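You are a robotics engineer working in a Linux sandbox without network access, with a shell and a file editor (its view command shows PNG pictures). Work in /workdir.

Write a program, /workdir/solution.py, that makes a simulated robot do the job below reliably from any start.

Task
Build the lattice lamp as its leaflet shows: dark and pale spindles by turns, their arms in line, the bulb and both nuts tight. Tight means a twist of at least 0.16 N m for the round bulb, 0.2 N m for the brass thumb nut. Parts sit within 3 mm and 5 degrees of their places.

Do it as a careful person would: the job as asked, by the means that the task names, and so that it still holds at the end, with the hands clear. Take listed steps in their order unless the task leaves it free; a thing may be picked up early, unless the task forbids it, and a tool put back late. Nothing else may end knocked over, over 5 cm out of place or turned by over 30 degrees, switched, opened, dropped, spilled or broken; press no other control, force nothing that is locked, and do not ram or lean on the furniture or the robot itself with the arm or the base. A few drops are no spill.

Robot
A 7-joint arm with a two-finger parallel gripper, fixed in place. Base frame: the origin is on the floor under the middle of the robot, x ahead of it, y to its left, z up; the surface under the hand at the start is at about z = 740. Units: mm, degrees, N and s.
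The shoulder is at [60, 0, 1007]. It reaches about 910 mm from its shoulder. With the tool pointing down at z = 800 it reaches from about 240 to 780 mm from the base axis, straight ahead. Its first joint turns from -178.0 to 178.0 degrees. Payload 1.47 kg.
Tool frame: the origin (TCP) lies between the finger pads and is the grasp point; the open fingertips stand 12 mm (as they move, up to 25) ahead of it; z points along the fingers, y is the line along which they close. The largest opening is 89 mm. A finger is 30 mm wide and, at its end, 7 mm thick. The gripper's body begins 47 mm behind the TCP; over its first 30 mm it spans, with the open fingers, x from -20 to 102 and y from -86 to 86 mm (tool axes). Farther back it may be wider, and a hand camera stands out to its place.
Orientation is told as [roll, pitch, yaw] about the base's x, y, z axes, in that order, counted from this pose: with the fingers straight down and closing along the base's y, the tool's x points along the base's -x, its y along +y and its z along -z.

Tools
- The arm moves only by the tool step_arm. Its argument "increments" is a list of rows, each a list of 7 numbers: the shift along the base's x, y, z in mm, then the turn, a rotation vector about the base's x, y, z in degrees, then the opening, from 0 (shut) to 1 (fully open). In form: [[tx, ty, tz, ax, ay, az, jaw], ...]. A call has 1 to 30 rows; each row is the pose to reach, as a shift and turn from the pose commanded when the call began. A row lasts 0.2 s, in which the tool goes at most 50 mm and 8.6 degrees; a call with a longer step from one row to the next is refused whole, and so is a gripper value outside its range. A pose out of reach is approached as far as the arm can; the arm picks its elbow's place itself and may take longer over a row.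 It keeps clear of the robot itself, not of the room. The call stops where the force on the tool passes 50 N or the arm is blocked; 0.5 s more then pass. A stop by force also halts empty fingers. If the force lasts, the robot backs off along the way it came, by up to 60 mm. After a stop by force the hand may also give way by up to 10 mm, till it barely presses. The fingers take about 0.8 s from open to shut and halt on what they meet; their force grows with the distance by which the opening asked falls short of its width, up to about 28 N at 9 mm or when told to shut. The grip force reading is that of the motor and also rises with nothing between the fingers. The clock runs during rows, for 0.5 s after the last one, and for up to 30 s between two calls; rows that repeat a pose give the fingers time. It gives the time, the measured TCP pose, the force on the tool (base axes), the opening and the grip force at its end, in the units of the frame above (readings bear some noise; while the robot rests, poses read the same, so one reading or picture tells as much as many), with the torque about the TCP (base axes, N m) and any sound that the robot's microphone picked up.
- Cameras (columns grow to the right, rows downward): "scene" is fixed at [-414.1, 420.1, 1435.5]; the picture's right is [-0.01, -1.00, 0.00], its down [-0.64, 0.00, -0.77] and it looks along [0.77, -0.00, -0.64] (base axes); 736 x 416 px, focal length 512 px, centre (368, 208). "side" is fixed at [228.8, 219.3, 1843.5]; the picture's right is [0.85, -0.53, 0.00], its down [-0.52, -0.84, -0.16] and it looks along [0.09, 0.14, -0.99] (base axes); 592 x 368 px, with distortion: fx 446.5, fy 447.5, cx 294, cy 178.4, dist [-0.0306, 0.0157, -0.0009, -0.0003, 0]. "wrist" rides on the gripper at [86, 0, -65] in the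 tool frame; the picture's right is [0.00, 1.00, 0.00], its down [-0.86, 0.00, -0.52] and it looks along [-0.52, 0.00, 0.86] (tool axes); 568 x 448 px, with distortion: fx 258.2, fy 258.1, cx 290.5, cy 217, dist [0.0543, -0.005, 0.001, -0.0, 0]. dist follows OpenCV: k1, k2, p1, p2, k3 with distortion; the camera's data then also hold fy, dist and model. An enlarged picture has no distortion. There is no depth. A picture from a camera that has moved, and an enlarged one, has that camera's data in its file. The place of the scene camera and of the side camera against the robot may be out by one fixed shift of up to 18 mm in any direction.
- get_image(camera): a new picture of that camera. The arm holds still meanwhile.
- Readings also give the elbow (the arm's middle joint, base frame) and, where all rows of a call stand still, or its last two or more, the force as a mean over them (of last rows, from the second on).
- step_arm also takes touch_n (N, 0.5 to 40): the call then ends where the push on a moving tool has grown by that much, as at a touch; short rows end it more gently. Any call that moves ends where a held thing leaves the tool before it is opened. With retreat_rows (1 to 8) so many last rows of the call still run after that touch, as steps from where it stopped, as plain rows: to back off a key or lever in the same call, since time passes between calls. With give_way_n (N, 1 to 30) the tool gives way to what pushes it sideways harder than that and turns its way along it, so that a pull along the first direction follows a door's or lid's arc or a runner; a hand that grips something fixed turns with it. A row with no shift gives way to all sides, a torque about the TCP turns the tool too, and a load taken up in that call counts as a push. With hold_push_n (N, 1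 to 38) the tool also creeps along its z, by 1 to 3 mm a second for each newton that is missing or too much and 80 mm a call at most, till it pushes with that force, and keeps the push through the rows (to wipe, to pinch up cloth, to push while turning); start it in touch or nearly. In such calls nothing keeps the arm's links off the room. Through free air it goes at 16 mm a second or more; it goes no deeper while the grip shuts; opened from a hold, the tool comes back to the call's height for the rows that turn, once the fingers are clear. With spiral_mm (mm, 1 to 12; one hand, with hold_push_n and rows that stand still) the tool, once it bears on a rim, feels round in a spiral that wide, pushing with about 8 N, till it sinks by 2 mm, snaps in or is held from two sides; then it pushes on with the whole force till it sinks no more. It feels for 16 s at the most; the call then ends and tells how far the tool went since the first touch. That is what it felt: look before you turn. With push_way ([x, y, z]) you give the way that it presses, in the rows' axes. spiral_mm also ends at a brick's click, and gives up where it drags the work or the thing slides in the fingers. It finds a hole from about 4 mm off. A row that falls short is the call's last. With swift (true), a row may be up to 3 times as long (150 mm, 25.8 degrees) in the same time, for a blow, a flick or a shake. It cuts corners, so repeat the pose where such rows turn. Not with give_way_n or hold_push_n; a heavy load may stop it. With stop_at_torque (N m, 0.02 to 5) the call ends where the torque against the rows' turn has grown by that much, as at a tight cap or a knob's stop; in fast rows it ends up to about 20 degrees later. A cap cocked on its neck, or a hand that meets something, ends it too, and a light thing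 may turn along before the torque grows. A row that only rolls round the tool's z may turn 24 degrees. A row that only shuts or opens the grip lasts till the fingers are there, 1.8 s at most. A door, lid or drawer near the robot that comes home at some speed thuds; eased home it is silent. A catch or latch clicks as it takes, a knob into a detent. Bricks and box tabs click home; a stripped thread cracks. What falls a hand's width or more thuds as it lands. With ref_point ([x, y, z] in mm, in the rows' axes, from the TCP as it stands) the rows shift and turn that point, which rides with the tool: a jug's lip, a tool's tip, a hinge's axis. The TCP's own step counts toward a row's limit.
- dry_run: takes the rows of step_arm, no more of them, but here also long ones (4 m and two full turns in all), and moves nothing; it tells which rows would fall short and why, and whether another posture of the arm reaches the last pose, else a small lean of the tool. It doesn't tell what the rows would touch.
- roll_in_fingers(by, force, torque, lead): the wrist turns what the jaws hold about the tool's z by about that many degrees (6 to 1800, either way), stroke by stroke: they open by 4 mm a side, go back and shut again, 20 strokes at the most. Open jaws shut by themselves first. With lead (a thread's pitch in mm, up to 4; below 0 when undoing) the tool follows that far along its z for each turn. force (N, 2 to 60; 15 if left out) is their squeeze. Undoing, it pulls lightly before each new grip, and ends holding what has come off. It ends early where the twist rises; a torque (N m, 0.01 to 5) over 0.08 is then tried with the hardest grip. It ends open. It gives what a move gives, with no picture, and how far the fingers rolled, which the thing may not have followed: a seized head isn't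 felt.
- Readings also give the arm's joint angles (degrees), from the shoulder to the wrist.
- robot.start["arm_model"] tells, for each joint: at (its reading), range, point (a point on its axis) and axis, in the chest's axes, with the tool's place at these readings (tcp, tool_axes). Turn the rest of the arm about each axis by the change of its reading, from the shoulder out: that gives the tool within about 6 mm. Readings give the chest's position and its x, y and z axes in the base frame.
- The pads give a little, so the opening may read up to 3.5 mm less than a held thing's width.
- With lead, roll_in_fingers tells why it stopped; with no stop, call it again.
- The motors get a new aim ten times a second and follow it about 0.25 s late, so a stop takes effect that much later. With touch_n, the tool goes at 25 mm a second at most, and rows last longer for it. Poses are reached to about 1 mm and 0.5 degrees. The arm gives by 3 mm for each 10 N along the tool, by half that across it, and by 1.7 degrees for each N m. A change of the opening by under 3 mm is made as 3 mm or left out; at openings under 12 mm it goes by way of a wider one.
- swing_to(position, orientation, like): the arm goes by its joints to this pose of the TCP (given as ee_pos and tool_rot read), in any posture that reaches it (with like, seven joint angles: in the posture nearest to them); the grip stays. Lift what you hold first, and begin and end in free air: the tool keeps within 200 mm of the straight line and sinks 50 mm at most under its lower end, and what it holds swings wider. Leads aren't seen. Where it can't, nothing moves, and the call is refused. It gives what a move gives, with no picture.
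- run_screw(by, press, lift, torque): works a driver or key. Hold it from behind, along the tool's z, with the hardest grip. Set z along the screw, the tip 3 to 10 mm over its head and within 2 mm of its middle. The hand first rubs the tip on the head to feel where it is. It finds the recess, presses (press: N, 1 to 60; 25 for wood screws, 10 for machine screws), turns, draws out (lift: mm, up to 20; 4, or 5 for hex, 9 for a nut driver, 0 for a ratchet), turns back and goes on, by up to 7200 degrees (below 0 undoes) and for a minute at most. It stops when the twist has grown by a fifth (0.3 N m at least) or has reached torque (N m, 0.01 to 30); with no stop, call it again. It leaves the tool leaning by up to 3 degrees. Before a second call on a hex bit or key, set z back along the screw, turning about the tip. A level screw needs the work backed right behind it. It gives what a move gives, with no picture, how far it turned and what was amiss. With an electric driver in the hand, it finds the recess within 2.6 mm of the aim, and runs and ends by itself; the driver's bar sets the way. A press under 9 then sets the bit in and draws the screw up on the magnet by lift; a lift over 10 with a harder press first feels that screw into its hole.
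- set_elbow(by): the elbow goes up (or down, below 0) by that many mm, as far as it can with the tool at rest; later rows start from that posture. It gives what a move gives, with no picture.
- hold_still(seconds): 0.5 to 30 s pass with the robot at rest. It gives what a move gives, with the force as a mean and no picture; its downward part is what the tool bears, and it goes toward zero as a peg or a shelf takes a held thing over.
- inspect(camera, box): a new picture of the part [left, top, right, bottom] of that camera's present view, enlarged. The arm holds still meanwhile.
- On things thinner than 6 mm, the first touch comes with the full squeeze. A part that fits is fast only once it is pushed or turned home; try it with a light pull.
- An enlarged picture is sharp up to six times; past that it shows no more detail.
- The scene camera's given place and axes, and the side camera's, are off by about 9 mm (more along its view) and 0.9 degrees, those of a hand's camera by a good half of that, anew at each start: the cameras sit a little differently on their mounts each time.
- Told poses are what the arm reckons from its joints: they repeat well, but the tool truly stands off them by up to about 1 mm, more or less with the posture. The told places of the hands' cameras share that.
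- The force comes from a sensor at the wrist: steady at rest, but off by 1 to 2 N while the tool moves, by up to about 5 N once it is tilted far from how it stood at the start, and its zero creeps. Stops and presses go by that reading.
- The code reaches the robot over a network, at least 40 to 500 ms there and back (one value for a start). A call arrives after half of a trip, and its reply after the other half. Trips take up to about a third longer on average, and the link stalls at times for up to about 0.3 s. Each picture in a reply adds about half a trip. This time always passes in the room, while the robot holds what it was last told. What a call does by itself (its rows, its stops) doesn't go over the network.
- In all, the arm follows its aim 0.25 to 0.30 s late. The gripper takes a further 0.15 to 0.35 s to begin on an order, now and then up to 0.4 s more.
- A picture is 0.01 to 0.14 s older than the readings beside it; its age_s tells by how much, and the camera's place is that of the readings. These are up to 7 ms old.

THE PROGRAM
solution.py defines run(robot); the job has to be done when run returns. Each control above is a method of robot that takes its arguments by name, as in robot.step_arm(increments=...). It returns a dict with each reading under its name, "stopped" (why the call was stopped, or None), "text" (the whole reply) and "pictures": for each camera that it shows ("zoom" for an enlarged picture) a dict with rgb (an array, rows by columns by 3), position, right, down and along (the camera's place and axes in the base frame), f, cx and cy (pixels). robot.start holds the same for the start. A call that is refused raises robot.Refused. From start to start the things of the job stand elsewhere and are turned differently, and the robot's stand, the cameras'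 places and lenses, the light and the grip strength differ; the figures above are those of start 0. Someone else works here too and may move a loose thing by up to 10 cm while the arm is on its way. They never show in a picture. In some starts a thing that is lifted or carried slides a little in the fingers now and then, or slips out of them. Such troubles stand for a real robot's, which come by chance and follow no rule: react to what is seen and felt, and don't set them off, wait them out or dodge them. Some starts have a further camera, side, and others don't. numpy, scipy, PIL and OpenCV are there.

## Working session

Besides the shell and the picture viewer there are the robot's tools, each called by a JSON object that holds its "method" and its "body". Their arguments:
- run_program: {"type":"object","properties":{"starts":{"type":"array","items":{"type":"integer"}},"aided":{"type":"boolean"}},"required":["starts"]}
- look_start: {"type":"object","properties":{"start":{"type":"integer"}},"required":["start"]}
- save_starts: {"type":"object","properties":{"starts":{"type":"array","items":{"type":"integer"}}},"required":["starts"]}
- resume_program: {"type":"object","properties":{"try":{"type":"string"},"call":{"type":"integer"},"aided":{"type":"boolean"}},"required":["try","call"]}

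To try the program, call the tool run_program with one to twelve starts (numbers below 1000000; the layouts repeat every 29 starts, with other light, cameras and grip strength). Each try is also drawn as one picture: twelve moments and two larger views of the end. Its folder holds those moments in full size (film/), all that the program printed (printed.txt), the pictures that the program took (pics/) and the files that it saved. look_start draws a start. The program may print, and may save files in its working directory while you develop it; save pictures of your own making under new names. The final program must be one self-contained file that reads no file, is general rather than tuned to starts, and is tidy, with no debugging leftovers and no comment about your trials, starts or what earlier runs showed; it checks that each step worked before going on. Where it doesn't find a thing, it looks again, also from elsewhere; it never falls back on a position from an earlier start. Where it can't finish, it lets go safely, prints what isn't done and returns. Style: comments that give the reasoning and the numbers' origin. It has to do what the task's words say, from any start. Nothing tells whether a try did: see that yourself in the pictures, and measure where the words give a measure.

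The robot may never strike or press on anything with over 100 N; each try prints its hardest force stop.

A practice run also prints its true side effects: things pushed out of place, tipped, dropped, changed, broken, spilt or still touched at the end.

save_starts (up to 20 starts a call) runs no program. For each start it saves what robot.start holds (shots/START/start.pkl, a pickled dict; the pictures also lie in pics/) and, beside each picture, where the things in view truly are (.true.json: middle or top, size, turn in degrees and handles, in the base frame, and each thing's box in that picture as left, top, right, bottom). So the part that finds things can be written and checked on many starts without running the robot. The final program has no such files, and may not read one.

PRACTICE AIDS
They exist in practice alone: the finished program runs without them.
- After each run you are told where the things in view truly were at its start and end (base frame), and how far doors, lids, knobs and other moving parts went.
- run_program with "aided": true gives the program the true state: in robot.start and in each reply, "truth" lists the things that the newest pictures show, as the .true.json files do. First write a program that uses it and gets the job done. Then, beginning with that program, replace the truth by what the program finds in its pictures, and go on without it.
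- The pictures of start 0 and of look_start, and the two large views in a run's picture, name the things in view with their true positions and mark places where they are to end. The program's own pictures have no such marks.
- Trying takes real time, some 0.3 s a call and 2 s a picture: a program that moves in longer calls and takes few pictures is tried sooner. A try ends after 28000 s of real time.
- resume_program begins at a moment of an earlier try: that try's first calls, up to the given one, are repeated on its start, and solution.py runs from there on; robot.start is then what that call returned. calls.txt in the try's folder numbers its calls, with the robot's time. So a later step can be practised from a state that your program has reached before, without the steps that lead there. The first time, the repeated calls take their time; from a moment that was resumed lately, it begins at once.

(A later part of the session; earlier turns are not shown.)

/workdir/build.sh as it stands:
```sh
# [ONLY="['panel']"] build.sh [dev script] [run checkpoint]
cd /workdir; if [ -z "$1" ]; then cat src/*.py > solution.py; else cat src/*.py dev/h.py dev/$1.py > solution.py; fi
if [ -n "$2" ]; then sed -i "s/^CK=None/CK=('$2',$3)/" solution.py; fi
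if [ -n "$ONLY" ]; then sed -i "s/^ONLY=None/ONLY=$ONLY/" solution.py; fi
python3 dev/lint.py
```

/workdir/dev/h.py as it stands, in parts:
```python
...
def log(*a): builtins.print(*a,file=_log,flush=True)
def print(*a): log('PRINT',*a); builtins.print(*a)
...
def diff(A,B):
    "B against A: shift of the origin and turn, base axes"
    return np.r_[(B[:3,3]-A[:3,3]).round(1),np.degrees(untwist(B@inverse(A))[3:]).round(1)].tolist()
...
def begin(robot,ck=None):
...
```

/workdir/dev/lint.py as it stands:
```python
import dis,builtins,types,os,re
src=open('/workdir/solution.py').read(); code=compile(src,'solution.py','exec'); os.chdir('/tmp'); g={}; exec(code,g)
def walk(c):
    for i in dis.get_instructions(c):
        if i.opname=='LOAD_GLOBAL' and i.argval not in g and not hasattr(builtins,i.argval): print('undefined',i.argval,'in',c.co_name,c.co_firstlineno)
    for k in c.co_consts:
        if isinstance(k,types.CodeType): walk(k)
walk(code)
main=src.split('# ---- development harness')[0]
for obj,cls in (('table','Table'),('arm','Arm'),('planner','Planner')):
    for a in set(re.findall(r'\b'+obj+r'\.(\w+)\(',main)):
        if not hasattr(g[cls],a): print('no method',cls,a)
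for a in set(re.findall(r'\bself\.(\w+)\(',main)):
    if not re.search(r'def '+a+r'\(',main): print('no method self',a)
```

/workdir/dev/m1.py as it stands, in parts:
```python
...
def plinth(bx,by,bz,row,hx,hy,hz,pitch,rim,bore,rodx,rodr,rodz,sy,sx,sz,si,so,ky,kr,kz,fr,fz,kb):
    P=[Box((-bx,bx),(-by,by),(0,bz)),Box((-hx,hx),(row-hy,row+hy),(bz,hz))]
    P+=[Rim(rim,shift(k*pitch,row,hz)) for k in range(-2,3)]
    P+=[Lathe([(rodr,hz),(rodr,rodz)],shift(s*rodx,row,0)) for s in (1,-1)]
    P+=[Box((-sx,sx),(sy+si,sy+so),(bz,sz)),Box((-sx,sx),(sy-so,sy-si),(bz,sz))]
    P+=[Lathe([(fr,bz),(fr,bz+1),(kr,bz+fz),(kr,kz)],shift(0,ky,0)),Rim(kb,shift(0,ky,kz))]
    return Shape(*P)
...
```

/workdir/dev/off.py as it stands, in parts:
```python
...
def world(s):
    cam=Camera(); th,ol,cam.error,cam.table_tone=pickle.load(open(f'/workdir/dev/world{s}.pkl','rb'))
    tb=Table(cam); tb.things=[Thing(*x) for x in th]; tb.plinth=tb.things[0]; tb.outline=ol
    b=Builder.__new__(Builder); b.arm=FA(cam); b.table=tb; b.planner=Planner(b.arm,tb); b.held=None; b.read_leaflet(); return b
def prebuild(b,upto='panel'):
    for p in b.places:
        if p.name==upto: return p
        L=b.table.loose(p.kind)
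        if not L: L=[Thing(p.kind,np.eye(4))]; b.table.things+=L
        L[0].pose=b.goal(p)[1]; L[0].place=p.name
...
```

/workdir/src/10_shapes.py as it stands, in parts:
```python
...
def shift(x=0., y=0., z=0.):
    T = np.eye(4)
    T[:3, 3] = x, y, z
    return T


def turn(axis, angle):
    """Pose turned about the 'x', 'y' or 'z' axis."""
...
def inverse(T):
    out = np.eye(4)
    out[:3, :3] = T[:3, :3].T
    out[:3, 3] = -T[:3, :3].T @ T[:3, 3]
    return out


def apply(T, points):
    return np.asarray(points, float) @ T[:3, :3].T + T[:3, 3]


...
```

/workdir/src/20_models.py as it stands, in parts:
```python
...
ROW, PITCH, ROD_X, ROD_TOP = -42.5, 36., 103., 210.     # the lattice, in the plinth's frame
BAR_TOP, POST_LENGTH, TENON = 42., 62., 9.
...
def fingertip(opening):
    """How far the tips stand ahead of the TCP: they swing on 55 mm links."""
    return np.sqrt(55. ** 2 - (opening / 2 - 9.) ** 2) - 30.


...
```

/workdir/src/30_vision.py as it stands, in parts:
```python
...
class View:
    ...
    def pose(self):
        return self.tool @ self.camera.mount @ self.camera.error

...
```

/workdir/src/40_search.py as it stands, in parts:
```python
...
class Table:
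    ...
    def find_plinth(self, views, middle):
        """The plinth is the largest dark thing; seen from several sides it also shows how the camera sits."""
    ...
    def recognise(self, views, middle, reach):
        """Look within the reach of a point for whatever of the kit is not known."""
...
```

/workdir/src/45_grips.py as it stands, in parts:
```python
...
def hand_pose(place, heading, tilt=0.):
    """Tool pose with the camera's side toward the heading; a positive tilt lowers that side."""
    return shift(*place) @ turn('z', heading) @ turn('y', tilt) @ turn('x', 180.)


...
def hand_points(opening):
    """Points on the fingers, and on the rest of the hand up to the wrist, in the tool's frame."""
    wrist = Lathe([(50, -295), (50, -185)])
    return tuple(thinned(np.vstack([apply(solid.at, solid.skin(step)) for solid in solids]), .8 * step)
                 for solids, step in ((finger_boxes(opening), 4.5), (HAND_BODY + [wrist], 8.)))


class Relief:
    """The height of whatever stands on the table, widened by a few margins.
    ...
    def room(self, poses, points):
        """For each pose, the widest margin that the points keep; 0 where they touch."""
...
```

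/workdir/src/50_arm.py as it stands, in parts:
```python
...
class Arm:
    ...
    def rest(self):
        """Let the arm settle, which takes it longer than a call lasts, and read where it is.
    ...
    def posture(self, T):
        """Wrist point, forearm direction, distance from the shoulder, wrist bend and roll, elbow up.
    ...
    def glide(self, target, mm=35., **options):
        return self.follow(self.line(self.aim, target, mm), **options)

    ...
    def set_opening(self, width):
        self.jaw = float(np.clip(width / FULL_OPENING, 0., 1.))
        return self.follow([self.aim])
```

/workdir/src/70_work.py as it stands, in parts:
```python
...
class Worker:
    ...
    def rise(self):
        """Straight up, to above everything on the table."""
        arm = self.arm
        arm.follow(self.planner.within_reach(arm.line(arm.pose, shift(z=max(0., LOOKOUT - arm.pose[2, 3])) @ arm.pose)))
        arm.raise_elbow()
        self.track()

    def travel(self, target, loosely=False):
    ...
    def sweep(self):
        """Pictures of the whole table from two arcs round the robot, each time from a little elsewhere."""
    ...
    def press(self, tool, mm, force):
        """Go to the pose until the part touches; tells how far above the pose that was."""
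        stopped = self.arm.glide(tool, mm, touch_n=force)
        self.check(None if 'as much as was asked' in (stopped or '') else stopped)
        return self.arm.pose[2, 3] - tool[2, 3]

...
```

```bash
cd /workdir && cat > dev/t30.py <<'E'
exec(open('/workdir/dev/off.py').read())
for s in (1,2,10,18):
    b=world(s); prebuild(b); P=b.table.plinth.pose
    print(s,'robot at',apply(inverse(P),b.arm.shoulder)[:2].round(),[(t.kind,apply(inverse(P),t.centre)[:2].round().tolist()) for t in b.table.things if not t.place and np.linalg.norm(t.centre-b.table.plinth.centre)<300])
E
python3 dev/t30.py
cat > dev/x16.py <<'E'
CK=None
def run(robot):
    w=begin(robot,CK); arm=w.arm; tb=w.table
    views=w.sweep(); tb.find_plinth(views,w.middle); tb.things=[tb.plinth]; tb.recognise(views,tb.plinth.centre,330.)
    arm.set_opening(0.)
    for tilt in (28.,36.):
        for k in (-2,0,2):
            side=tb.plinth.pose@shift(k*PITCH,ROW,BAR_TOP-TENON)@turn('z',180.); way=side[:3,1]
            tool=side@hand_pose((0,8.75,40.),90.,tilt)@shift(16.,0,2.-fingertip(0.))
            log('TRY',tilt,k,'model',[np.round(x,0) for x in arm.posture(tool)[2:]],Relief(tb.things).room([shift(*16*way)@tool],hand_points(0)[1]))
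            try:
                w.travel(shift(*16*way)@tool,loosely=True); arm.rest(); log(' at',diff(shift(*16*way)@tool,arm.pose),arm.joints.round(),arm.reply['elbow'])
                w.press(tool,.5,4.); arm.rest(); log(' in',diff(tool,arm.pose),arm.joints.round())
                arm.glide(shift(*16*way)@tool,3.); w.rise(); log(' up',arm.joints.round())
            except Hitch as h: log('hitch',h); w.rise()
E
bash build.sh x16
```

```text
1 robot at [-472.  152.] [('plinth', [0.0, 0.0]), ('rack', [-77.0, -245.0]), ('leaflet', [284.0, 69.0]), ('panel', [33.0, -236.0]), ('stand', [31.0, -236.0])]
2 robot at [-436.   57.] [('plinth', [0.0, 0.0]), ('pegs', [-44.0, 269.0]), ('leaflet', [268.0, -39.0]), ('panel', [82.0, -217.0]), ('stand', [80.0, -217.0])]
10 robot at [ 576. -147.] [('plinth', [0.0, 0.0]), ('leaflet', [-272.0, -58.0])]
18 robot at [  5. 427.] [('plinth', [0.0, -0.0]), ('leaflet', [14.0, -284.0])]
```

{"method": "run_program", "body": {"starts": [13,15], "aided": true}}

```text
start 13: the program crashed; ended at 211 s after 112 calls; force stops 0; side effects: none; picture: runs/035_start13/film.png
truly, at the start (base frame, mm): weighted lamp plinth middle [438.0, 371.0, 845.0], turned -39.0 degrees; dark spindle middle [160.0, 749.0, 780.0], turned 104.0 degrees; dark spindle middle [240.0, 742.0, 780.0], turned 34.0 degrees; dark spindle middle [293.0, 682.0, 780.0], turned 111.0 degrees; dark spindle middle [334.0, 622.0, 780.0], turned 104.0 degrees; dark spindle middle [326.0, 544.0, 791.0], turned -45.0 degrees; pale spindle middle [511.0, 178.0, 791.0], turned -41.0 degrees; pale spindle middle [547.0, 147.0, 791.0], turned -41.0 degrees; pale spindle middle [583.0, 115.0, 791.0], turned -41.0 degrees; pale spindle middle [696.0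, -23.0, 780.0], turned 126.0 degrees; pale spindle middle [760.0, 8.0, 780.0], turned -29.0 degrees; bored post middle [424.0, 547.0, 771.0], turned 122.0 degrees; bored post middle [215.0, 597.0, 767.0], turned 157.0 degrees; bored post middle [501.0, 487.0, 771.0], turned -63.0 degrees; bored post middle [235.0, 314.0, 771.0], turned -42.0 degrees; middle rail middle [22.0, 551.0, 750.0], turned -34.0 degrees
truly, at the end (base frame, mm): weighted lamp plinth middle [438.0, 371.0, 845.0], turned -39.0 degrees; dark spindle middle [160.0, 749.0, 780.0], turned 104.0 degrees; dark spindle middle [240.0, 742.0, 780.0], turned 34.0 degrees; dark spindle middle [293.0, 682.0, 780.0], turned 111.0 degrees; dark spindle middle [334.0, 622.0, 780.0], turned 104.0 degrees; dark spindle middle [326.0, 544.0, 791.0], turned -45.0 degrees; pale spindle middle [511.0, 178.0, 791.0], turned -41.0 degrees; pale spindle middle [547.0, 147.0, 791.0], turned -41.0 degrees; pale spindle middle [583.0, 115.0, 791.0], turned -41.0 degrees; pale spindle middle [696.0, -23.0, 780.0], turned 126.0 degrees; pale spindle middle [760.0, 8.0, 780.0], turned -29.0 degrees; bored post middle [424.0, 547.0, 771.0], turned 122.0 degrees; bored post middle [215.0, 597.0, 767.0], turned 157.0 degrees; bored post middle [501.0, 487.0, 771.0], turned -63.0 degrees; bored post middle [235.0, 314.0, 771.0], turned -42.0 degrees; middle rail middle [22.0, 551.0, 750.0], turned -34.0 degrees
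Traceback (most recent call last):
  File "solution.py", line 2359, in run
    w.travel(shift(*16*way)@tool,loosely=True); arm.rest(); log(' at',diff(shift(*16*way)@tool,arm.pose),arm.joints.round(),arm.reply['elbow'])
    ~~~~~~~~^^^^^^^^^^^^^^^^^^^^^^^^^^^^^^^^^^
  File "solution.py", line 1539, in travel
    self.go(target)
    ~~~~~~~^^^^^^^^
  File "solution.py", line 1550, in go
    self.check(arm.follow(poses, touch_n=10.) if narrow else arm.follow(poses))
                                                             ~~~~~~~~~~^^^^^^^
  File "solution.py", line 1242, in follow
    stopped = self.note(self.robot.step_arm(increments=self.rows(poses[:count], self.aim), **options))
                        ~~~~~~~~~~~~~~~~~~~^^^^^^^^^^^^^^^^^^^^^^^^^^^^^^^^^^^^^^^^^^^^^^^^^^^^^^^^^^
  File "solution.py", line 2226, in call
    r=getattr(s.r,name)(**k); s.n+=1
Refused: row 1 steps farther than a row can; nothing moved

start 15: the program ran to its end; ended at 233 s after 115 calls; force stops 0; side effects: none; picture: runs/035_start15/film.png
truly, at the start (base frame, mm): weighted lamp plinth middle [458.0, 319.0, 845.0], turned -42.0 degrees; dark spindle middle [309.0, 733.0, 780.0], turned -96.0 degrees; dark spindle middle [272.0, 664.0, 791.0], turned -45.0 degrees; dark spindle middle [375.0, 658.0, 780.0], turned 164.0 degrees; dark spindle middle [340.0, 597.0, 791.0], turned -45.0 degrees; dark spindle middle [501.0, 499.0, 780.0], turned 0.0 degrees; pale spindle middle [609.0, 203.0, 791.0], turned -49.0 degrees; pale spindle middle [572.0, 97.0, 780.0], turned 99.0 degrees; pale spindle middle [672.0, 130.0, 791.0], turned -49.0 degrees; pale spindle middle [703.0, 94.0, 791.0], turned -49.0 degrees; pale spindle middle [748.0, -28.0, 780.0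], turned 66.0 degrees; bored post middle [302.0, 564.0, 763.0], turned 178.0 degrees; bored post middle [148.0, 605.0, 771.0], turned 56.0 degrees; bored post middle [149.0, 371.0, 771.0], turned -86.0 degrees; bored post middle [443.0, 639.0, 771.0], turned -70.0 degrees; middle rail middle [198.0, 453.0, 750.0], turned -45.0 degrees
truly, at the end (base frame, mm): weighted lamp plinth middle [458.0, 319.0, 845.0], turned -42.0 degrees; dark spindle middle [309.0, 733.0, 780.0], turned -96.0 degrees; dark spindle middle [272.0, 664.0, 791.0], turned -45.0 degrees; dark spindle middle [375.0, 658.0, 780.0], turned 164.0 degrees; dark spindle middle [340.0, 597.0, 791.0], turned -45.0 degrees; dark spindle middle [501.0, 499.0, 780.0], turned 0.0 degrees; pale spindle middle [609.0, 203.0, 791.0], turned -49.0 degrees; pale spindle middle [572.0, 97.0, 780.0], turned 99.0 degrees; pale spindle middle [672.0, 130.0, 791.0], turned -49.0 degrees; pale spindle middle [703.0, 94.0, 791.0], turned -49.0 degrees; pale spindle middle [748.0, -28.0, 780.0], turned 66.0 degrees; bored post middle [302.0, 564.0, 763.0], turned 178.0 degrees; bored post middle [148.0, 605.0, 771.0], turned 56.0 degrees; bored post middle [149.0, 371.0, 771.0], turned -86.0 degrees; bored post middle [443.0, 639.0, 771.0], turned -70.0 degrees; middle rail middle [198.0, 453.0, 750.0], turned -45.0 degrees
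```

```bash
cd /workdir && for s in 13 15; do echo == $s; grep -A200 "^TRY" runs/035_start$s/log.txt | awk '/^TRY|^ at|^ in|^ up|hitch/' | cut -c1-170; done; tail -8 runs/035_start13/log.txt | cut -c1-220
```

```text
== 13
TRY 28.0 -2 model [np.float64(268.0), np.float64(-6.0), np.float64(-176.0)] [15.]
 at [0.8, 0.0, 0.0, 0.2, 0.2, 0.1] [  55.    2.  -12.  154.  -49.   -6. -138.] [103.9, 44.0, 1298.0]
 in [0.7, 0.6, 0.1, 0.2, 0.2, 0.1] [  49.    4.   -4.  152.  -40.   -5. -145.]
 up [  69.  -30.  -14.  136.  -12.   46. -169.]
TRY 28.0 0 model [np.float64(272.0), np.float64(-6.0), np.float64(164.0)] [15.]
 at [1.0, -0.0, -0.1, 0.1, 0.1, 0.3] [ -7.   4.  59. 152.  56.  -4. 124.] [113.1, 38.8, 1296.8]
 in [-0.3, -0.3, -0.2, 0.1, 0.1, 0.3] [  4.   6.  46. 151.  41.  -4. 136.]
 up [ 18. -30.  19. 135.  22.  48. 156.]
TRY 28.0 2 model [np.float64(292.0), np.float64(-3.0), np.float64(145.0)] [15.]
 at [-0.2, 0.3, 0.2, 0.1, 0.1, 0.1] [ 26.   4.  14. 147.  66.   4. 104.] [117.8, 43.0, 1296.0]
 in [-0.2, -0.1, 0.0, 0.1, 0.1, 0.1] [ 27.   6.  13. 144.  62.   4. 108.]
 up [ 18. -25.  11. 132.  20.  48. 148.]
TRY 36.0 -2 model [np.float64(245.0), np.float64(-22.0), np.float64(-175.0)] [15.]
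 at [0.1, -0.1, -0.0, -0.1, 0.1, 0.1] [ 154.  -13. -111.  144. -130.    6.  -63.] [156.9, 7.8, 1288.1]
 in [-0.2, -0.4, -0.0, -0.1, 0.1, 0.1] [ 154.  -18. -112.  143. -123.   10.  -74.]
 up [ 153.   28. -126.  114. -137.  -53.  -37.]
TRY 36.0 0 model [np.float64(249.0), np.float64(-22.0), np.float64(162.0)] [15.]
== 15
TRY 28.0 -2 model [np.float64(246.0), np.float64(-7.0), np.float64(178.0)] [15.]
 at [-0.2, -0.1, -0.2, -0.4, 0.2, -0.3] [ 52.  -1.   6. 158.  50.  -6. 140.] [83.8, 39.0, 1301.0]
 in [0.9, -0.2, -1.4, -0.4, 0.2, -0.3] [ 51.   1.   5. 156.  44.  -6. 144.]
 up [ 24. -35.  18. 138.  16.  50. 167.]
TRY 28.0 0 model [np.float64(255.0), np.float64(-6.0), np.float64(157.0)] [15.]
 at [0.9, 0.1, -0.0, -0.5, 0.4, -0.5] [ 47.  -0.  -1. 153.  69.   0. 110.] [95.0, 37.2, 1300.1]
 in [0.6, 0.4, -0.4, -0.5, 0.4, -0.5] [ 47.   2.  -1. 150.  66.   0. 113.]
 up [ 23. -32.   9. 137.  16.  49. 157.]
TRY 28.0 2 model [np.float64(281.0), np.float64(-2.0), np.float64(138.0)] [15.]
 at [1.1, 0.5, 0.1, -0.1, -0.1, -0.1] [ 39.   2.  -6. 148.  70.   7.  97.] [112.1, 35.1, 1297.9]
 in [0.0, -0.9, 0.3, -0.1, -0.1, -0.1] [ 39.   4.  -6. 146.  69.   7.  99.]
 up [ 23. -27.  -0. 134.  15.  48. 148.]
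TRY 36.0 -2 model [np.float64(223.0), np.float64(-24.0), np.float64(178.0)] [15.]
 at [0.3, 0.0, 0.3, -0.3, 0.3, 0.3] [-40. -12.  98. 147. 134.   6.  60.] [43.2, 83.1, 1292.0]
 in [-0.2, -0.5, -0.5, -0.1, 0.0, 0.0] [-48. -15. 105. 145. 131.   7.  65.]
 up [ 23. -42.  20. 146.  26.  39. 160.]
TRY 36.0 0 model [np.float64(232.0), np.float64(-22.0), np.float64(153.0)] [15.]
 at [-0.4, 0.5, 0.5, -0.3, 0.2, 0.1] [ 75.   2. -32. 146. 131.   4.  46.] [100.0, 44.0, 1299.1]
 in [0.1, 0.4, 0.3, -0.3, 0.2, 0.1] [ 74.   4. -31. 143. 127.   5.  51.]
 up [ 19. -38.  12. 144.  26.  40. 148.]
TRY 36.0 2 model [np.float64(258.0), np.float64(-17.0), np.float64(133.0)] [15.]
 at [0.3, 0.5, 0.0, 0.0, -0.2, -0.0] [ 46.   3. -14. 146. 110.  11.  57.] [115.0, 38.0, 1296.9]
 in [0.3, -0.0, 0.6, 0.0, -0.2, -0.0] [ 46.   5. -14. 143. 109.  10.  59.]
 up [ 20. -31.   2. 140.  24.  40. 140.]
  #105 8x[-0,0.3,258.4,-0.1,0.1,0.1,0] -> [322.7,344,1080.4] F[0.2,-0.7,1.5] T[-0.03,0.11,0.06] w0.0  
 up [ 153.   28. -126.  114. -137.  -53.  -37.]
TRY 36.0 0 model [np.float64(249.0), np.float64(-22.0), np.float64(162.0)] [15.]
  #106 5x[-8.4,-11,70,-27.7,22.8,-0.2,0] -> [316.1,335.2,1139.2] F[0.1,-0.3,0.5] T[0.03,0.02,0.01] w0.0  
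  #107 1x[-1.2,-1.5,10.8,-4.5,3.8,0.3,0] -> [315.7,335.3,1140.2] F[0,0,0.5] T[-0.01,0.01,0.01] w0.0  
  #108 set_elbow{'by': 200} -> [315.6,335.3,1140.1] F[0,0.1,0.4] T[-0.02,0,0.01] w0.0  
  #109 20x[26.3,-13.5,0,22,21.1,-143.9,0] -> [342.1,321.3,1140.5] F[-0.1,-0.1,0.9] T[-0.01,0.02,0.01] w0.0 j[107,21,-84,80,-150,-82,122] 
  #110 20x[25.7,-15.5,0,40,44.6,-134,0] -> [356.4,312.6,1139.6] F[0.1,-0.5,1.4] T[0,0.07,0.03] w0.0 j[104,48,-118,93,-115,-95,176] 
```

```bash
cd /workdir && wc -l src/*.py && cat build.sh && ls runs | tail -20
```

```text
   230 src/10_shapes.py
   100 src/20_models.py
   307 src/30_vision.py
   344 src/40_search.py
   112 src/45_grips.py
   176 src/50_arm.py
   213 src/60_plan.py
   347 src/70_work.py
   379 src/80_build.py
  2208 total
# [ONLY="['panel']"] build.sh [dev script] [run checkpoint]
cd /workdir; if [ -z "$1" ]; then cat src/*.py > solution.py; else cat src/*.py dev/h.py dev/$1.py > solution.py; fi
if [ -n "$2" ]; then sed -i "s/^CK=None/CK=('$2',$3)/" solution.py; fi
if [ -n "$ONLY" ]; then sed -i "s/^ONLY=None/ONLY=$ONLY/" solution.py; fi
python3 dev/lint.py
029_start8
030_start3
030_start5
030_start6
030_start7
031_start11
031_start12
031_start5
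031_start9
032_start11
033_start13
033_start15
033_start16
033_start17
034_start13
034_start15
034_start16
034_start17
035_start13
035_start15
```

```bash
cd /workdir && cat src/80_build.py
```

```text
# ---------------------------------------------------------------------------
# Building the lamp.
# ---------------------------------------------------------------------------
# A place gives a part's pose in the plinth's frame, the heights over it at which the part meets a hole
# or rod, and the pose against it in which the hand's work on the part ends.
Place = collections.namedtuple('Place', 'name kind pose entries before', defaults=((), np.eye(4)))
THREADS = {'bulb': (2.8, .16), 'nut': (1.25, .2)}       # lead, and the twist that the task asks for
PATIENCE = 7        # hitches at one place
MIDDLE_RAIL = shift(0, ROW, BAR_TOP + POST_LENGTH)


class Builder(Worker):
    """Works through the leaflet."""

    def __init__(self, robot):
        super().__init__(robot)
        self.places = []
        self.tight = set()      # the names of the places whose thread was felt to be tight
        self.askew = []         # the built-in spindles whose arms were last seen out of line

    def read_leaflet(self):
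        """The leaflet's steps in their order."""
        def away(x):
            return np.linalg.norm((apply(self.table.plinth.pose, [x, ROW, 0]) - self.arm.shoulder)[:2])

        # The hand leans away from the rods and toward the robot, so outer and far spindles go first.
        holes = sorted(range(-2, 3), key=lambda k: (abs(k) < 2, -away(k * PITCH)))
        rods = (('left', -ROD_X), ('right', ROD_X))
        places = [Place('bulb', 'bulb', shift(0, SOCKET_Y, 56.4), (SOCKET_TOP - 64.4,), shift(z=8.))]
        for level, rail_name, floor, colours in (('lower', 'middle rail', BAR_TOP, ('dark', 'pale')),
                                                 ('upper', 'top rail', MIDDLE_RAIL[2, 3] + 20, ('pale', 'dark'))):
            places += [Place(f'{level} {side} post', 'post', shift(x, ROW, floor), (ROD_TOP - floor,)) for side, x in rods]
            places += [Place(f'{level} spindle {k + 3}', colours[k % 2] + ' spindle',
                             shift(k * PITCH, ROW, floor - TENON), (TENON,)) for k in holes]
            places.append(Place(rail_name, rail_name, shift(0, ROW, floor + POST_LENGTH),
                                (ROD_TOP - floor - POST_LENGTH, TENON)))
        places += [Place(f'{side} nut', 'nut', shift(x, ROW, 202.), (), shift(z=7.)) for side, x in rods]
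        # The finger behind the top rail needs the panel leaning back, so it is let go 6 mm over the slot's floor.
        self.places = places + [Place('panel', 'panel', shift(0, SLOT_Y, SLOT_FLOOR), (SLOT_TOP - SLOT_FLOOR - 6.,),
                                      shift(z=10.) @ turn('x', -3.) @ shift(z=-4.))]

    def undone(self):
        return [place for place in self.places if all(thing.place != place.name for thing in self.table.things)]

    def layer(self, place):
        """The posts and spindles that stand free when this place's turn has come."""
        before = itertools.takewhile(lambda other: other is not place, self.places)
        return list(itertools.takewhile(lambda other: other.name.startswith(('lower', 'upper')), list(before)[::-1]))

    def goal(self, place):
        """What carries the place, and the part's pose there."""
        plinth = self.table.plinth
        if place.name.startswith('upper spindle'):
            rail = self.table.all('middle rail')[0]
            return rail, twin(rail.kind, rail.pose, plinth.pose) @ inverse(MIDDLE_RAIL) @ place.pose
        return plinth, plinth.pose @ place.pose

    @staticmethod
    def hover(place):
        """The height over its goal at which a part is looked at: clear of its neighbours' arms, or of the rod."""
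        return max(place.entries, default=0.) + (28. if 'spindle' in place.kind else 14.)

    def plan(self, place, things, begun=None):
        """The best plan for getting one of the things into the place; any that lie on the plinth go first."""
        base, goal = self.goal(place)
        plans = [self.planner.plan(thing, goal @ place.before, base, self.hover(place), begun) for thing in things]
        plans = [plan for plan in plans if np.isfinite(plan.cost)]
        if not plans:
            raise Hitch('no grip has room', things[0].centre) if things else Hitch('no such part is to be seen')
        return min(plans, key=lambda plan: (not self.table.over_plinth(plan.thing.centre), plan.cost))

    def fetch(self, place):
        """Take a part for the place, planning anew on what a close look shows."""
        arm, table = self.arm, self.table
        for panel in table.loose('panel') if place.kind == 'panel' else ():
            views = self.study(panel.centre, 130., 3)
            fit(panel, views, table.others(panel), FREE, (8., 6., 4., 3., 2.))
            table.find_lean(panel, views)
            self.confirm(panel, views)
        plan = self.plan(place, table.loose(place.kind))
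        for _ in range(4):
            tool = plan.source @ plan.grip.tool
            arm.set_opening(plan.grip.gap + 3.)
            self.travel(shift(z=60) @ tool)
            view = self.look(plan.thing)
            plan = self.plan(place, [plan.thing], plan.grip)
            if arm.steps(tool, plan.source @ plan.grip.tool, 15., 12.) < 1 and plan.grip.gap < arm.opening + 1.:
                self.take(plan, view)
                return plan
        raise Hitch('the looks do not agree')

    def slot_in(self, goal):
        """The slot is barely longer than the panel, so one corner goes in first and is drawn to the slot's end."""
        arm = self.arm

        def at(along, height, tilt=3.):
            corner = goal @ shift(90.)
            return (shift(z=height) @ corner @ shift(along, across) @ turn('y', tilt) @ inverse(corner)
                    @ goal @ inverse(self.in_hand))

        def resisted(tool, mm):
            self.press(tool, mm, 4.)
            touched = arm.reply['stopped']
            arm.rest()
            return touched or abs((arm.torque - torque) @ tool[:3, 1]) > .18 or arm.force[2] - force[2] > 2.

        # The slot's mouth lies 11 mm over the goal and takes the panel from 1.6 mm off; the stops at its ends reach to 7.
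        for across in (0., 2., -2., 4., -4.):
            self.check(arm.glide(at(-7., 15.), 6.))
            arm.rest()
            force, torque = arm.force, arm.torque
            if not resisted(at(-7., 1.5), 1.5):
                break
            self.check(arm.glide(at(-7., 15.), 6.))
        else:
            raise Hitch('the panel does not go in')
        for along in np.arange(-4., 8., 1.2):
            if resisted(at(along, 1.5), 1.5):
                break
        if resisted(at(along - 1., 0., 0.), 1.5) and resisted(at(along - 2., 0., 0.), 1.5):
            raise Hitch('an end of the panel is caught')

    def put_panel(self, place, plan):
        """The panel can't be laid aside, so after a miss it is squared up on the table and brought anew."""
        for attempt in range(4):
            if attempt or not plan.final:
                self.change_grip(grips('panel')[0])
            base, goal = self.goal(place)
            goal = self.planner.rate(Relief(self.table.others(self.held)), 'panel', goal @ place.before, [self.grip], 30.)[1][0]
            try:
                return self.slot_in(self.carry(plan._replace(base=base, goal=goal), self.hover(place)))
            except Hitch as hitch:
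                if not self.held or attempt == 3:
                    raise
                print(f'{place.name}: {hitch}')
                self.rise()

    def centre_nut(self, goal):
        """Set the nut on the rod's tip, and follow the tip's push until it sits centred."""
        for _ in range(4):
            push = self.lower(goal, ())
            if np.linalg.norm(push[:2]) < 2.:
                return
            goal = shift(*.6 * unit(push[:2])) @ goal
            self.check(self.arm.glide(shift(z=3.) @ self.arm.pose, 2.))
        self.lower(goal, ())

    def start_thread(self):
        """The fingers roll about the tool's axis, so a part that has slid is turned till its thread holds, and taken anew."""
        arm, axis = self.arm, shift(*self.held.pose[:3, 3])
        self.check(arm.glide(axis @ turn('z', -45.) @ inverse(axis) @ arm.aim, 12.))
        arm.set_opening(self.grip.gap)
        self.in_hand = inverse(self.grip.tool)
        self.check(arm.glide(axis @ turn('z', bearing(self.held.pose[:3, 0])) @ self.grip.tool, 6.))

    def tighten(self, place):
        """Screw the part in the fingers down until the wrist feels the twist, with some to spare."""
        if self.held and self.arm.steps(self.in_hand, inverse(self.grip.tool), 2.5, 1.5) > 1:
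            self.start_thread()
        lead, twist_asked = THREADS[place.kind]
        spare = 1.4
        for _ in range(int(10. / lead) + 3):        # the threads are 8 mm long
            stopped = self.arm.command('roll_in_fingers', by=360, force=15, torque=spare * twist_asked, lead=lead)
            if 'rose to the torque' in (stopped or ''):
                self.tight.add(place.name)
                break
            if 'nothing' in (stopped or ''):
                break
            spare = 1.15 if stopped else spare

    def right_panel(self, place):
        """The slot lets the panel lean so far that its middle is 4.7 mm off.  Upright it stays so, but
        a nudge often sends it over to the other side, so it is looked at after each one."""
        arm, goal, opening, height = self.arm, self.goal(place)[1], 64., 2 * SHAPES['panel'].centre[2]
        # The rear finger works between the crest and a nut; the other one passes in front of the lattice.
        tools = [goal @ hand_pose((x, -opening / 2, height + fingertip(opening)), heading)
                 for x, heading in ((70., 0.), (-70., 180.))]
        tool = tools[self.planner.easiest([shift(z=65.) @ tool for tool in tools], opening)]

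        def at(back, up):
            """The pose with the rear pad's tip so far from the middle of the upright panel's top edge."""
            return shift(*back * goal[:3, 1] + up * UP) @ tool

        arm.set_opening(opening)
        self.travel(at(14., 65.))
        for nudge in range(30):
            self.check(arm.glide(at(14., 9.), 5., touch_n=4.))
            self.robot.hold_still(seconds=2.)       # it rocks for a while
            panel = self.sight(place, [self.picture(Thing('panel', goal), 14.)])
            edge = apply(inverse(goal) @ panel.pose, height * UP)[1] if panel else 0.
            if abs(edge) < 4.6:
                return
            if edge > 0:
                # It tips onto its foot by itself once its top edge is within 3 mm of upright.
                self.check(arm.glide(at(14., -5.), 3., touch_n=3.))
                self.check(arm.glide(at(3.6 - .5 * (nudge % 4), -5.), .5))
            else:
                # No finger fits between it and the rail, so the fingertip bears on its edge and takes it along.
                self.check(arm.glide(at(edge - 2.5, 5.), 5., touch_n=4.))
                self.press(at(edge - 2.5, -4.), .6, 3.)
                for way in (-.6 * UP, (2.5 - edge) * goal[:3, 1], 5. * UP):
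                    self.check(arm.glide(shift(*way) @ arm.aim, 1.))

    def push_flat(self, spindle, yaw):
        """Square a spindle that is turned by the yaw, with a light push of the shut fingertips.

        Their 14 mm wide edge bears on the half of the block that stands out, or on the bead of that arm."""
        arm, aside = self.arm, np.copysign(7. if abs(yaw) < 15. else 14., yaw)
        arm.set_opening(0.)
        # The hand leans away from the rail; its leading corner lies 16 mm aside and 2 mm behind the tips.
        options = [(side[:3, 1], side @ hand_pose((aside, 8.75, 40.), 90. * np.sign(tilt), tilt)
                    @ shift(16. * np.sign(tilt), 0, 2. - fingertip(0.)))
                   for side in (spindle.pose, spindle.pose @ turn('z', 180.)) for tilt in (30., 40., 50., -40., -50.)]
        outward, tool = options[self.planner.easiest([shift(*16. * way) @ pose for way, pose in options], 2.)]
        self.travel(shift(*16. * outward) @ tool)
        self.check(arm.glide(shift(*11. * outward) @ tool, 3., touch_n=3.))
        self.press(shift(*(-5. if abs(yaw) < 15. else -1.) * outward) @ tool, .5, 5.)
        self.check(arm.glide(shift(*16. * outward) @ tool, 3.))

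    def line_up_arms(self):
        """A spindle between the rails may turn while the nuts are put on."""
        table = self.table
        for pushes in range(6):
            views, yaws = self.study(apply(table.plinth.pose, MIDDLE_RAIL[:3, 3] + 10. * UP), 110., 4), {}
            for spindle in table.all('dark spindle') + table.all('pale spindle'):
                seen, others = Thing(spindle.kind, spindle.pose), table.others(spindle)
                turned = [Thing(seen.kind, seen.pose @ turn('z', yaw)) for yaw in range(-88, 89, 8)]
                seen.pose = max(turned, key=lambda trial: evidence(trial, views, others)).pose
                best_of(seen, [seen.pose @ turn('z', yaw) for yaw in range(-8, 9, 4)], np.zeros((1, 3)), views, others, 1.)
                fit(seen, views, others, doubt([1., 1., .5, .5, .5, 5.]), (1.2, .7, .5, .4, .3))
                yaws[spindle] = wrap(2 * bearing((inverse(spindle.pose) @ seen.pose)[:3, 0])) / 2
            # The pictures tell a spindle's turn to about 1.5 degrees.
            self.askew = [spindle for spindle in yaws if abs(yaws[spindle]) > (3. if pushes < 2 else 4.2)]
            if not self.askew or pushes == 5:
                return
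            for spindle in self.askew:
                self.push_flat(spindle, yaws[spindle])

    def install(self, place):
        """Get a part into the place and see that it sits there."""
        goal = self.goal(place)[1]
        started = [thing for thing in self.table.loose(place.kind)
                   if place.kind in THREADS and np.linalg.norm((thing.pose - goal)[:2, 3]) < 4.]
        if started:
            plan = self.plan(place, started)
            tool, self.grip = shift(z=(plan.thing.pose - plan.goal)[2, 3]) @ plan.goal @ plan.grip.tool, plan.grip
            self.arm.set_opening(plan.grip.gap)
            self.travel(shift(z=20.) @ tool)
            self.check(self.arm.glide(tool, 5., touch_n=6.))
        else:
            for _ in range(3):
                plan = self.fetch(place)
                if plan.final or place.kind == 'panel':
                    break
                self.stand(plan)
            else:
                raise Hitch('the part cannot be brought to a grip that fits')
            if place.kind == 'panel':
                self.put_panel(place, plan)
            elif place.kind == 'nut':
                self.deliver(plan, self.hover(place), self.centre_nut)
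            else:
                self.deliver(plan, self.hover(place), lambda goal: self.lower(goal, place.entries))
        if place.kind in THREADS:
            self.tighten(place)
        plan.thing.pose = self.goal(place)[1]
        self.release(plan.thing.pose)
        if place.kind == 'panel':
            self.right_panel(place)
            views = self.study(plan.thing.centre, 130., 3)
        else:
            views = [self.picture(plan.thing, 10.)]
            align(views[0], self.table.landmarks(plan.thing), self.table.things)
        if not self.judge(place, views):
            raise Hitch('the part is not seen to sit right', goal[:3, 3])

    def sight(self, place, views):
        """The part at or near the place as the pictures show it, if they show one."""
        table, goal = self.table, self.goal(place)[1]
        thing = Thing(place.kind, goal)
        table.things = [other for other in table.things
                        if other.kind != thing.kind or np.linalg.norm(other.centre - thing.centre) > 20.]
        if place.kind == 'panel':
            table.find_lean(thing, views)
        else:
            best_of(thing, [goal], np.arange(0., 11., 1.5)[:, None] * UP, views, table.things, 1.)
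            if 'spindle' in thing.kind:
                table.find_arms(thing, views)
            spreads = [.3, .3, 3., .1, .1, .1] if place.kind in THREADS else [1.5, 1.5, 1.5, 1.5, 1.5, 5.]
            fit(thing, views, table.things, doubt(spreads))
        if match(thing, views, table.things)[0] < (THERE if len(views) > 1 else .5):
            return None
        table.things.append(thing)
        return thing

    def judge(self, place, views):
        """Tell whether a part sits right at the place; one that only sits near it counts as loose."""
        thing, goal = self.sight(place, views), self.goal(place)[1]
        if not thing:
            return False
        # Within the task's 3 mm and 5 degrees, less what the pictures may be out by.  The panel is
        # judged at its foot, as taking it out again would not cure a lean.
        mark, most = (np.zeros(3), 4.6) if place.kind == 'panel' else (thing.shape.centre, 3.2)
        seen = twin(thing.kind, thing.pose, goal)
        off = np.linalg.norm(apply(seen, mark) - apply(goal, mark))
        turned = angle_between(seen[:3, 0], goal[:3, 0]) if len(symmetries(thing.kind)) < 24 else 0.
        if off < 2.6 and max(turned, angle_between(seen[:3, 2], UP)) < most:
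            if place.kind not in THREADS or place.name in self.tight:
                thing.place, thing.pose = place.name, goal
        return bool(thing.place)

    def check_layer(self, rail):
        """Before a rail shuts them in, see that the posts and spindles still sit right."""
        spot = apply(self.table.plinth.pose @ rail.pose, [0, 0, -25.])
        views = self.study(spot, 130., 3)
        if not all([self.judge(place, views) for place in self.layer(rail)]):
            raise Hitch('a part under it does not sit right', spot)

    def recover(self, place, spot):
        """After a hitch: get clear with an empty hand, and see how things stand where it happened."""
        table = self.table
        self.empty_hand()
        at_lamp = table.over_plinth(spot, 60.)
        views = self.study(spot + 60. * at_lamp * UP, 170., 5)
        if at_lamp:
            table.follow_plinth(views)
            for other in self.layer(place) + [place]:
                self.judge(other, views)
        table.review(views, spot, 140.)     # things are moved by 100 mm at most
        self.search(PARTS)

    def empty_hand(self):
        if self.held:
            self.set_down()
        if not self.arm.jaw:
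            self.arm.set_opening(self.arm.opening + 12.)
        self.rise()

    def build(self):
        """Work through the places; after a hitch, put things in order and go on from the first one undone."""
        hitches = collections.Counter()
        upset = spot = None
        while self.undone() and max(hitches.values(), default=0) < PATIENCE:
            place = upset or self.undone()[0]
            try:
                if upset:
                    self.recover(place, spot)
                else:
                    if 'rail' in place.kind:
                        self.check_layer(place)
                    elif place.kind == 'panel' and hitches[place.name] < 3:
                        self.line_up_arms()
                    self.install(place)
                upset = None
            except (Hitch, self.robot.Refused) as hitch:
                print(f'{place.name}: {hitch}')
                hitches[place.name] += 1
                upset, spot = place, getattr(hitch, 'spot', None)
                spot = np.r_[(self.arm.pose[:3, 3] if spot is None else spot)[:2], TABLE + 20.]


def run(robot):
    builder = Builder(robot)
    try:
        builder.survey()
        builder.read_leaflet()
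        builder.build()
        builder.empty_hand()
    except (Hitch, robot.Refused) as hitch:
        print(f'stopped: {hitch}')
    undone = [place.name for place in builder.undone()] + [f'arms of {spindle.place}' for spindle in builder.askew]
    if not builder.places:
        print('nothing is built')
    elif undone:
        print('not done: ' + ', '.join(undone))
    else:
        print('the lamp is built')
```

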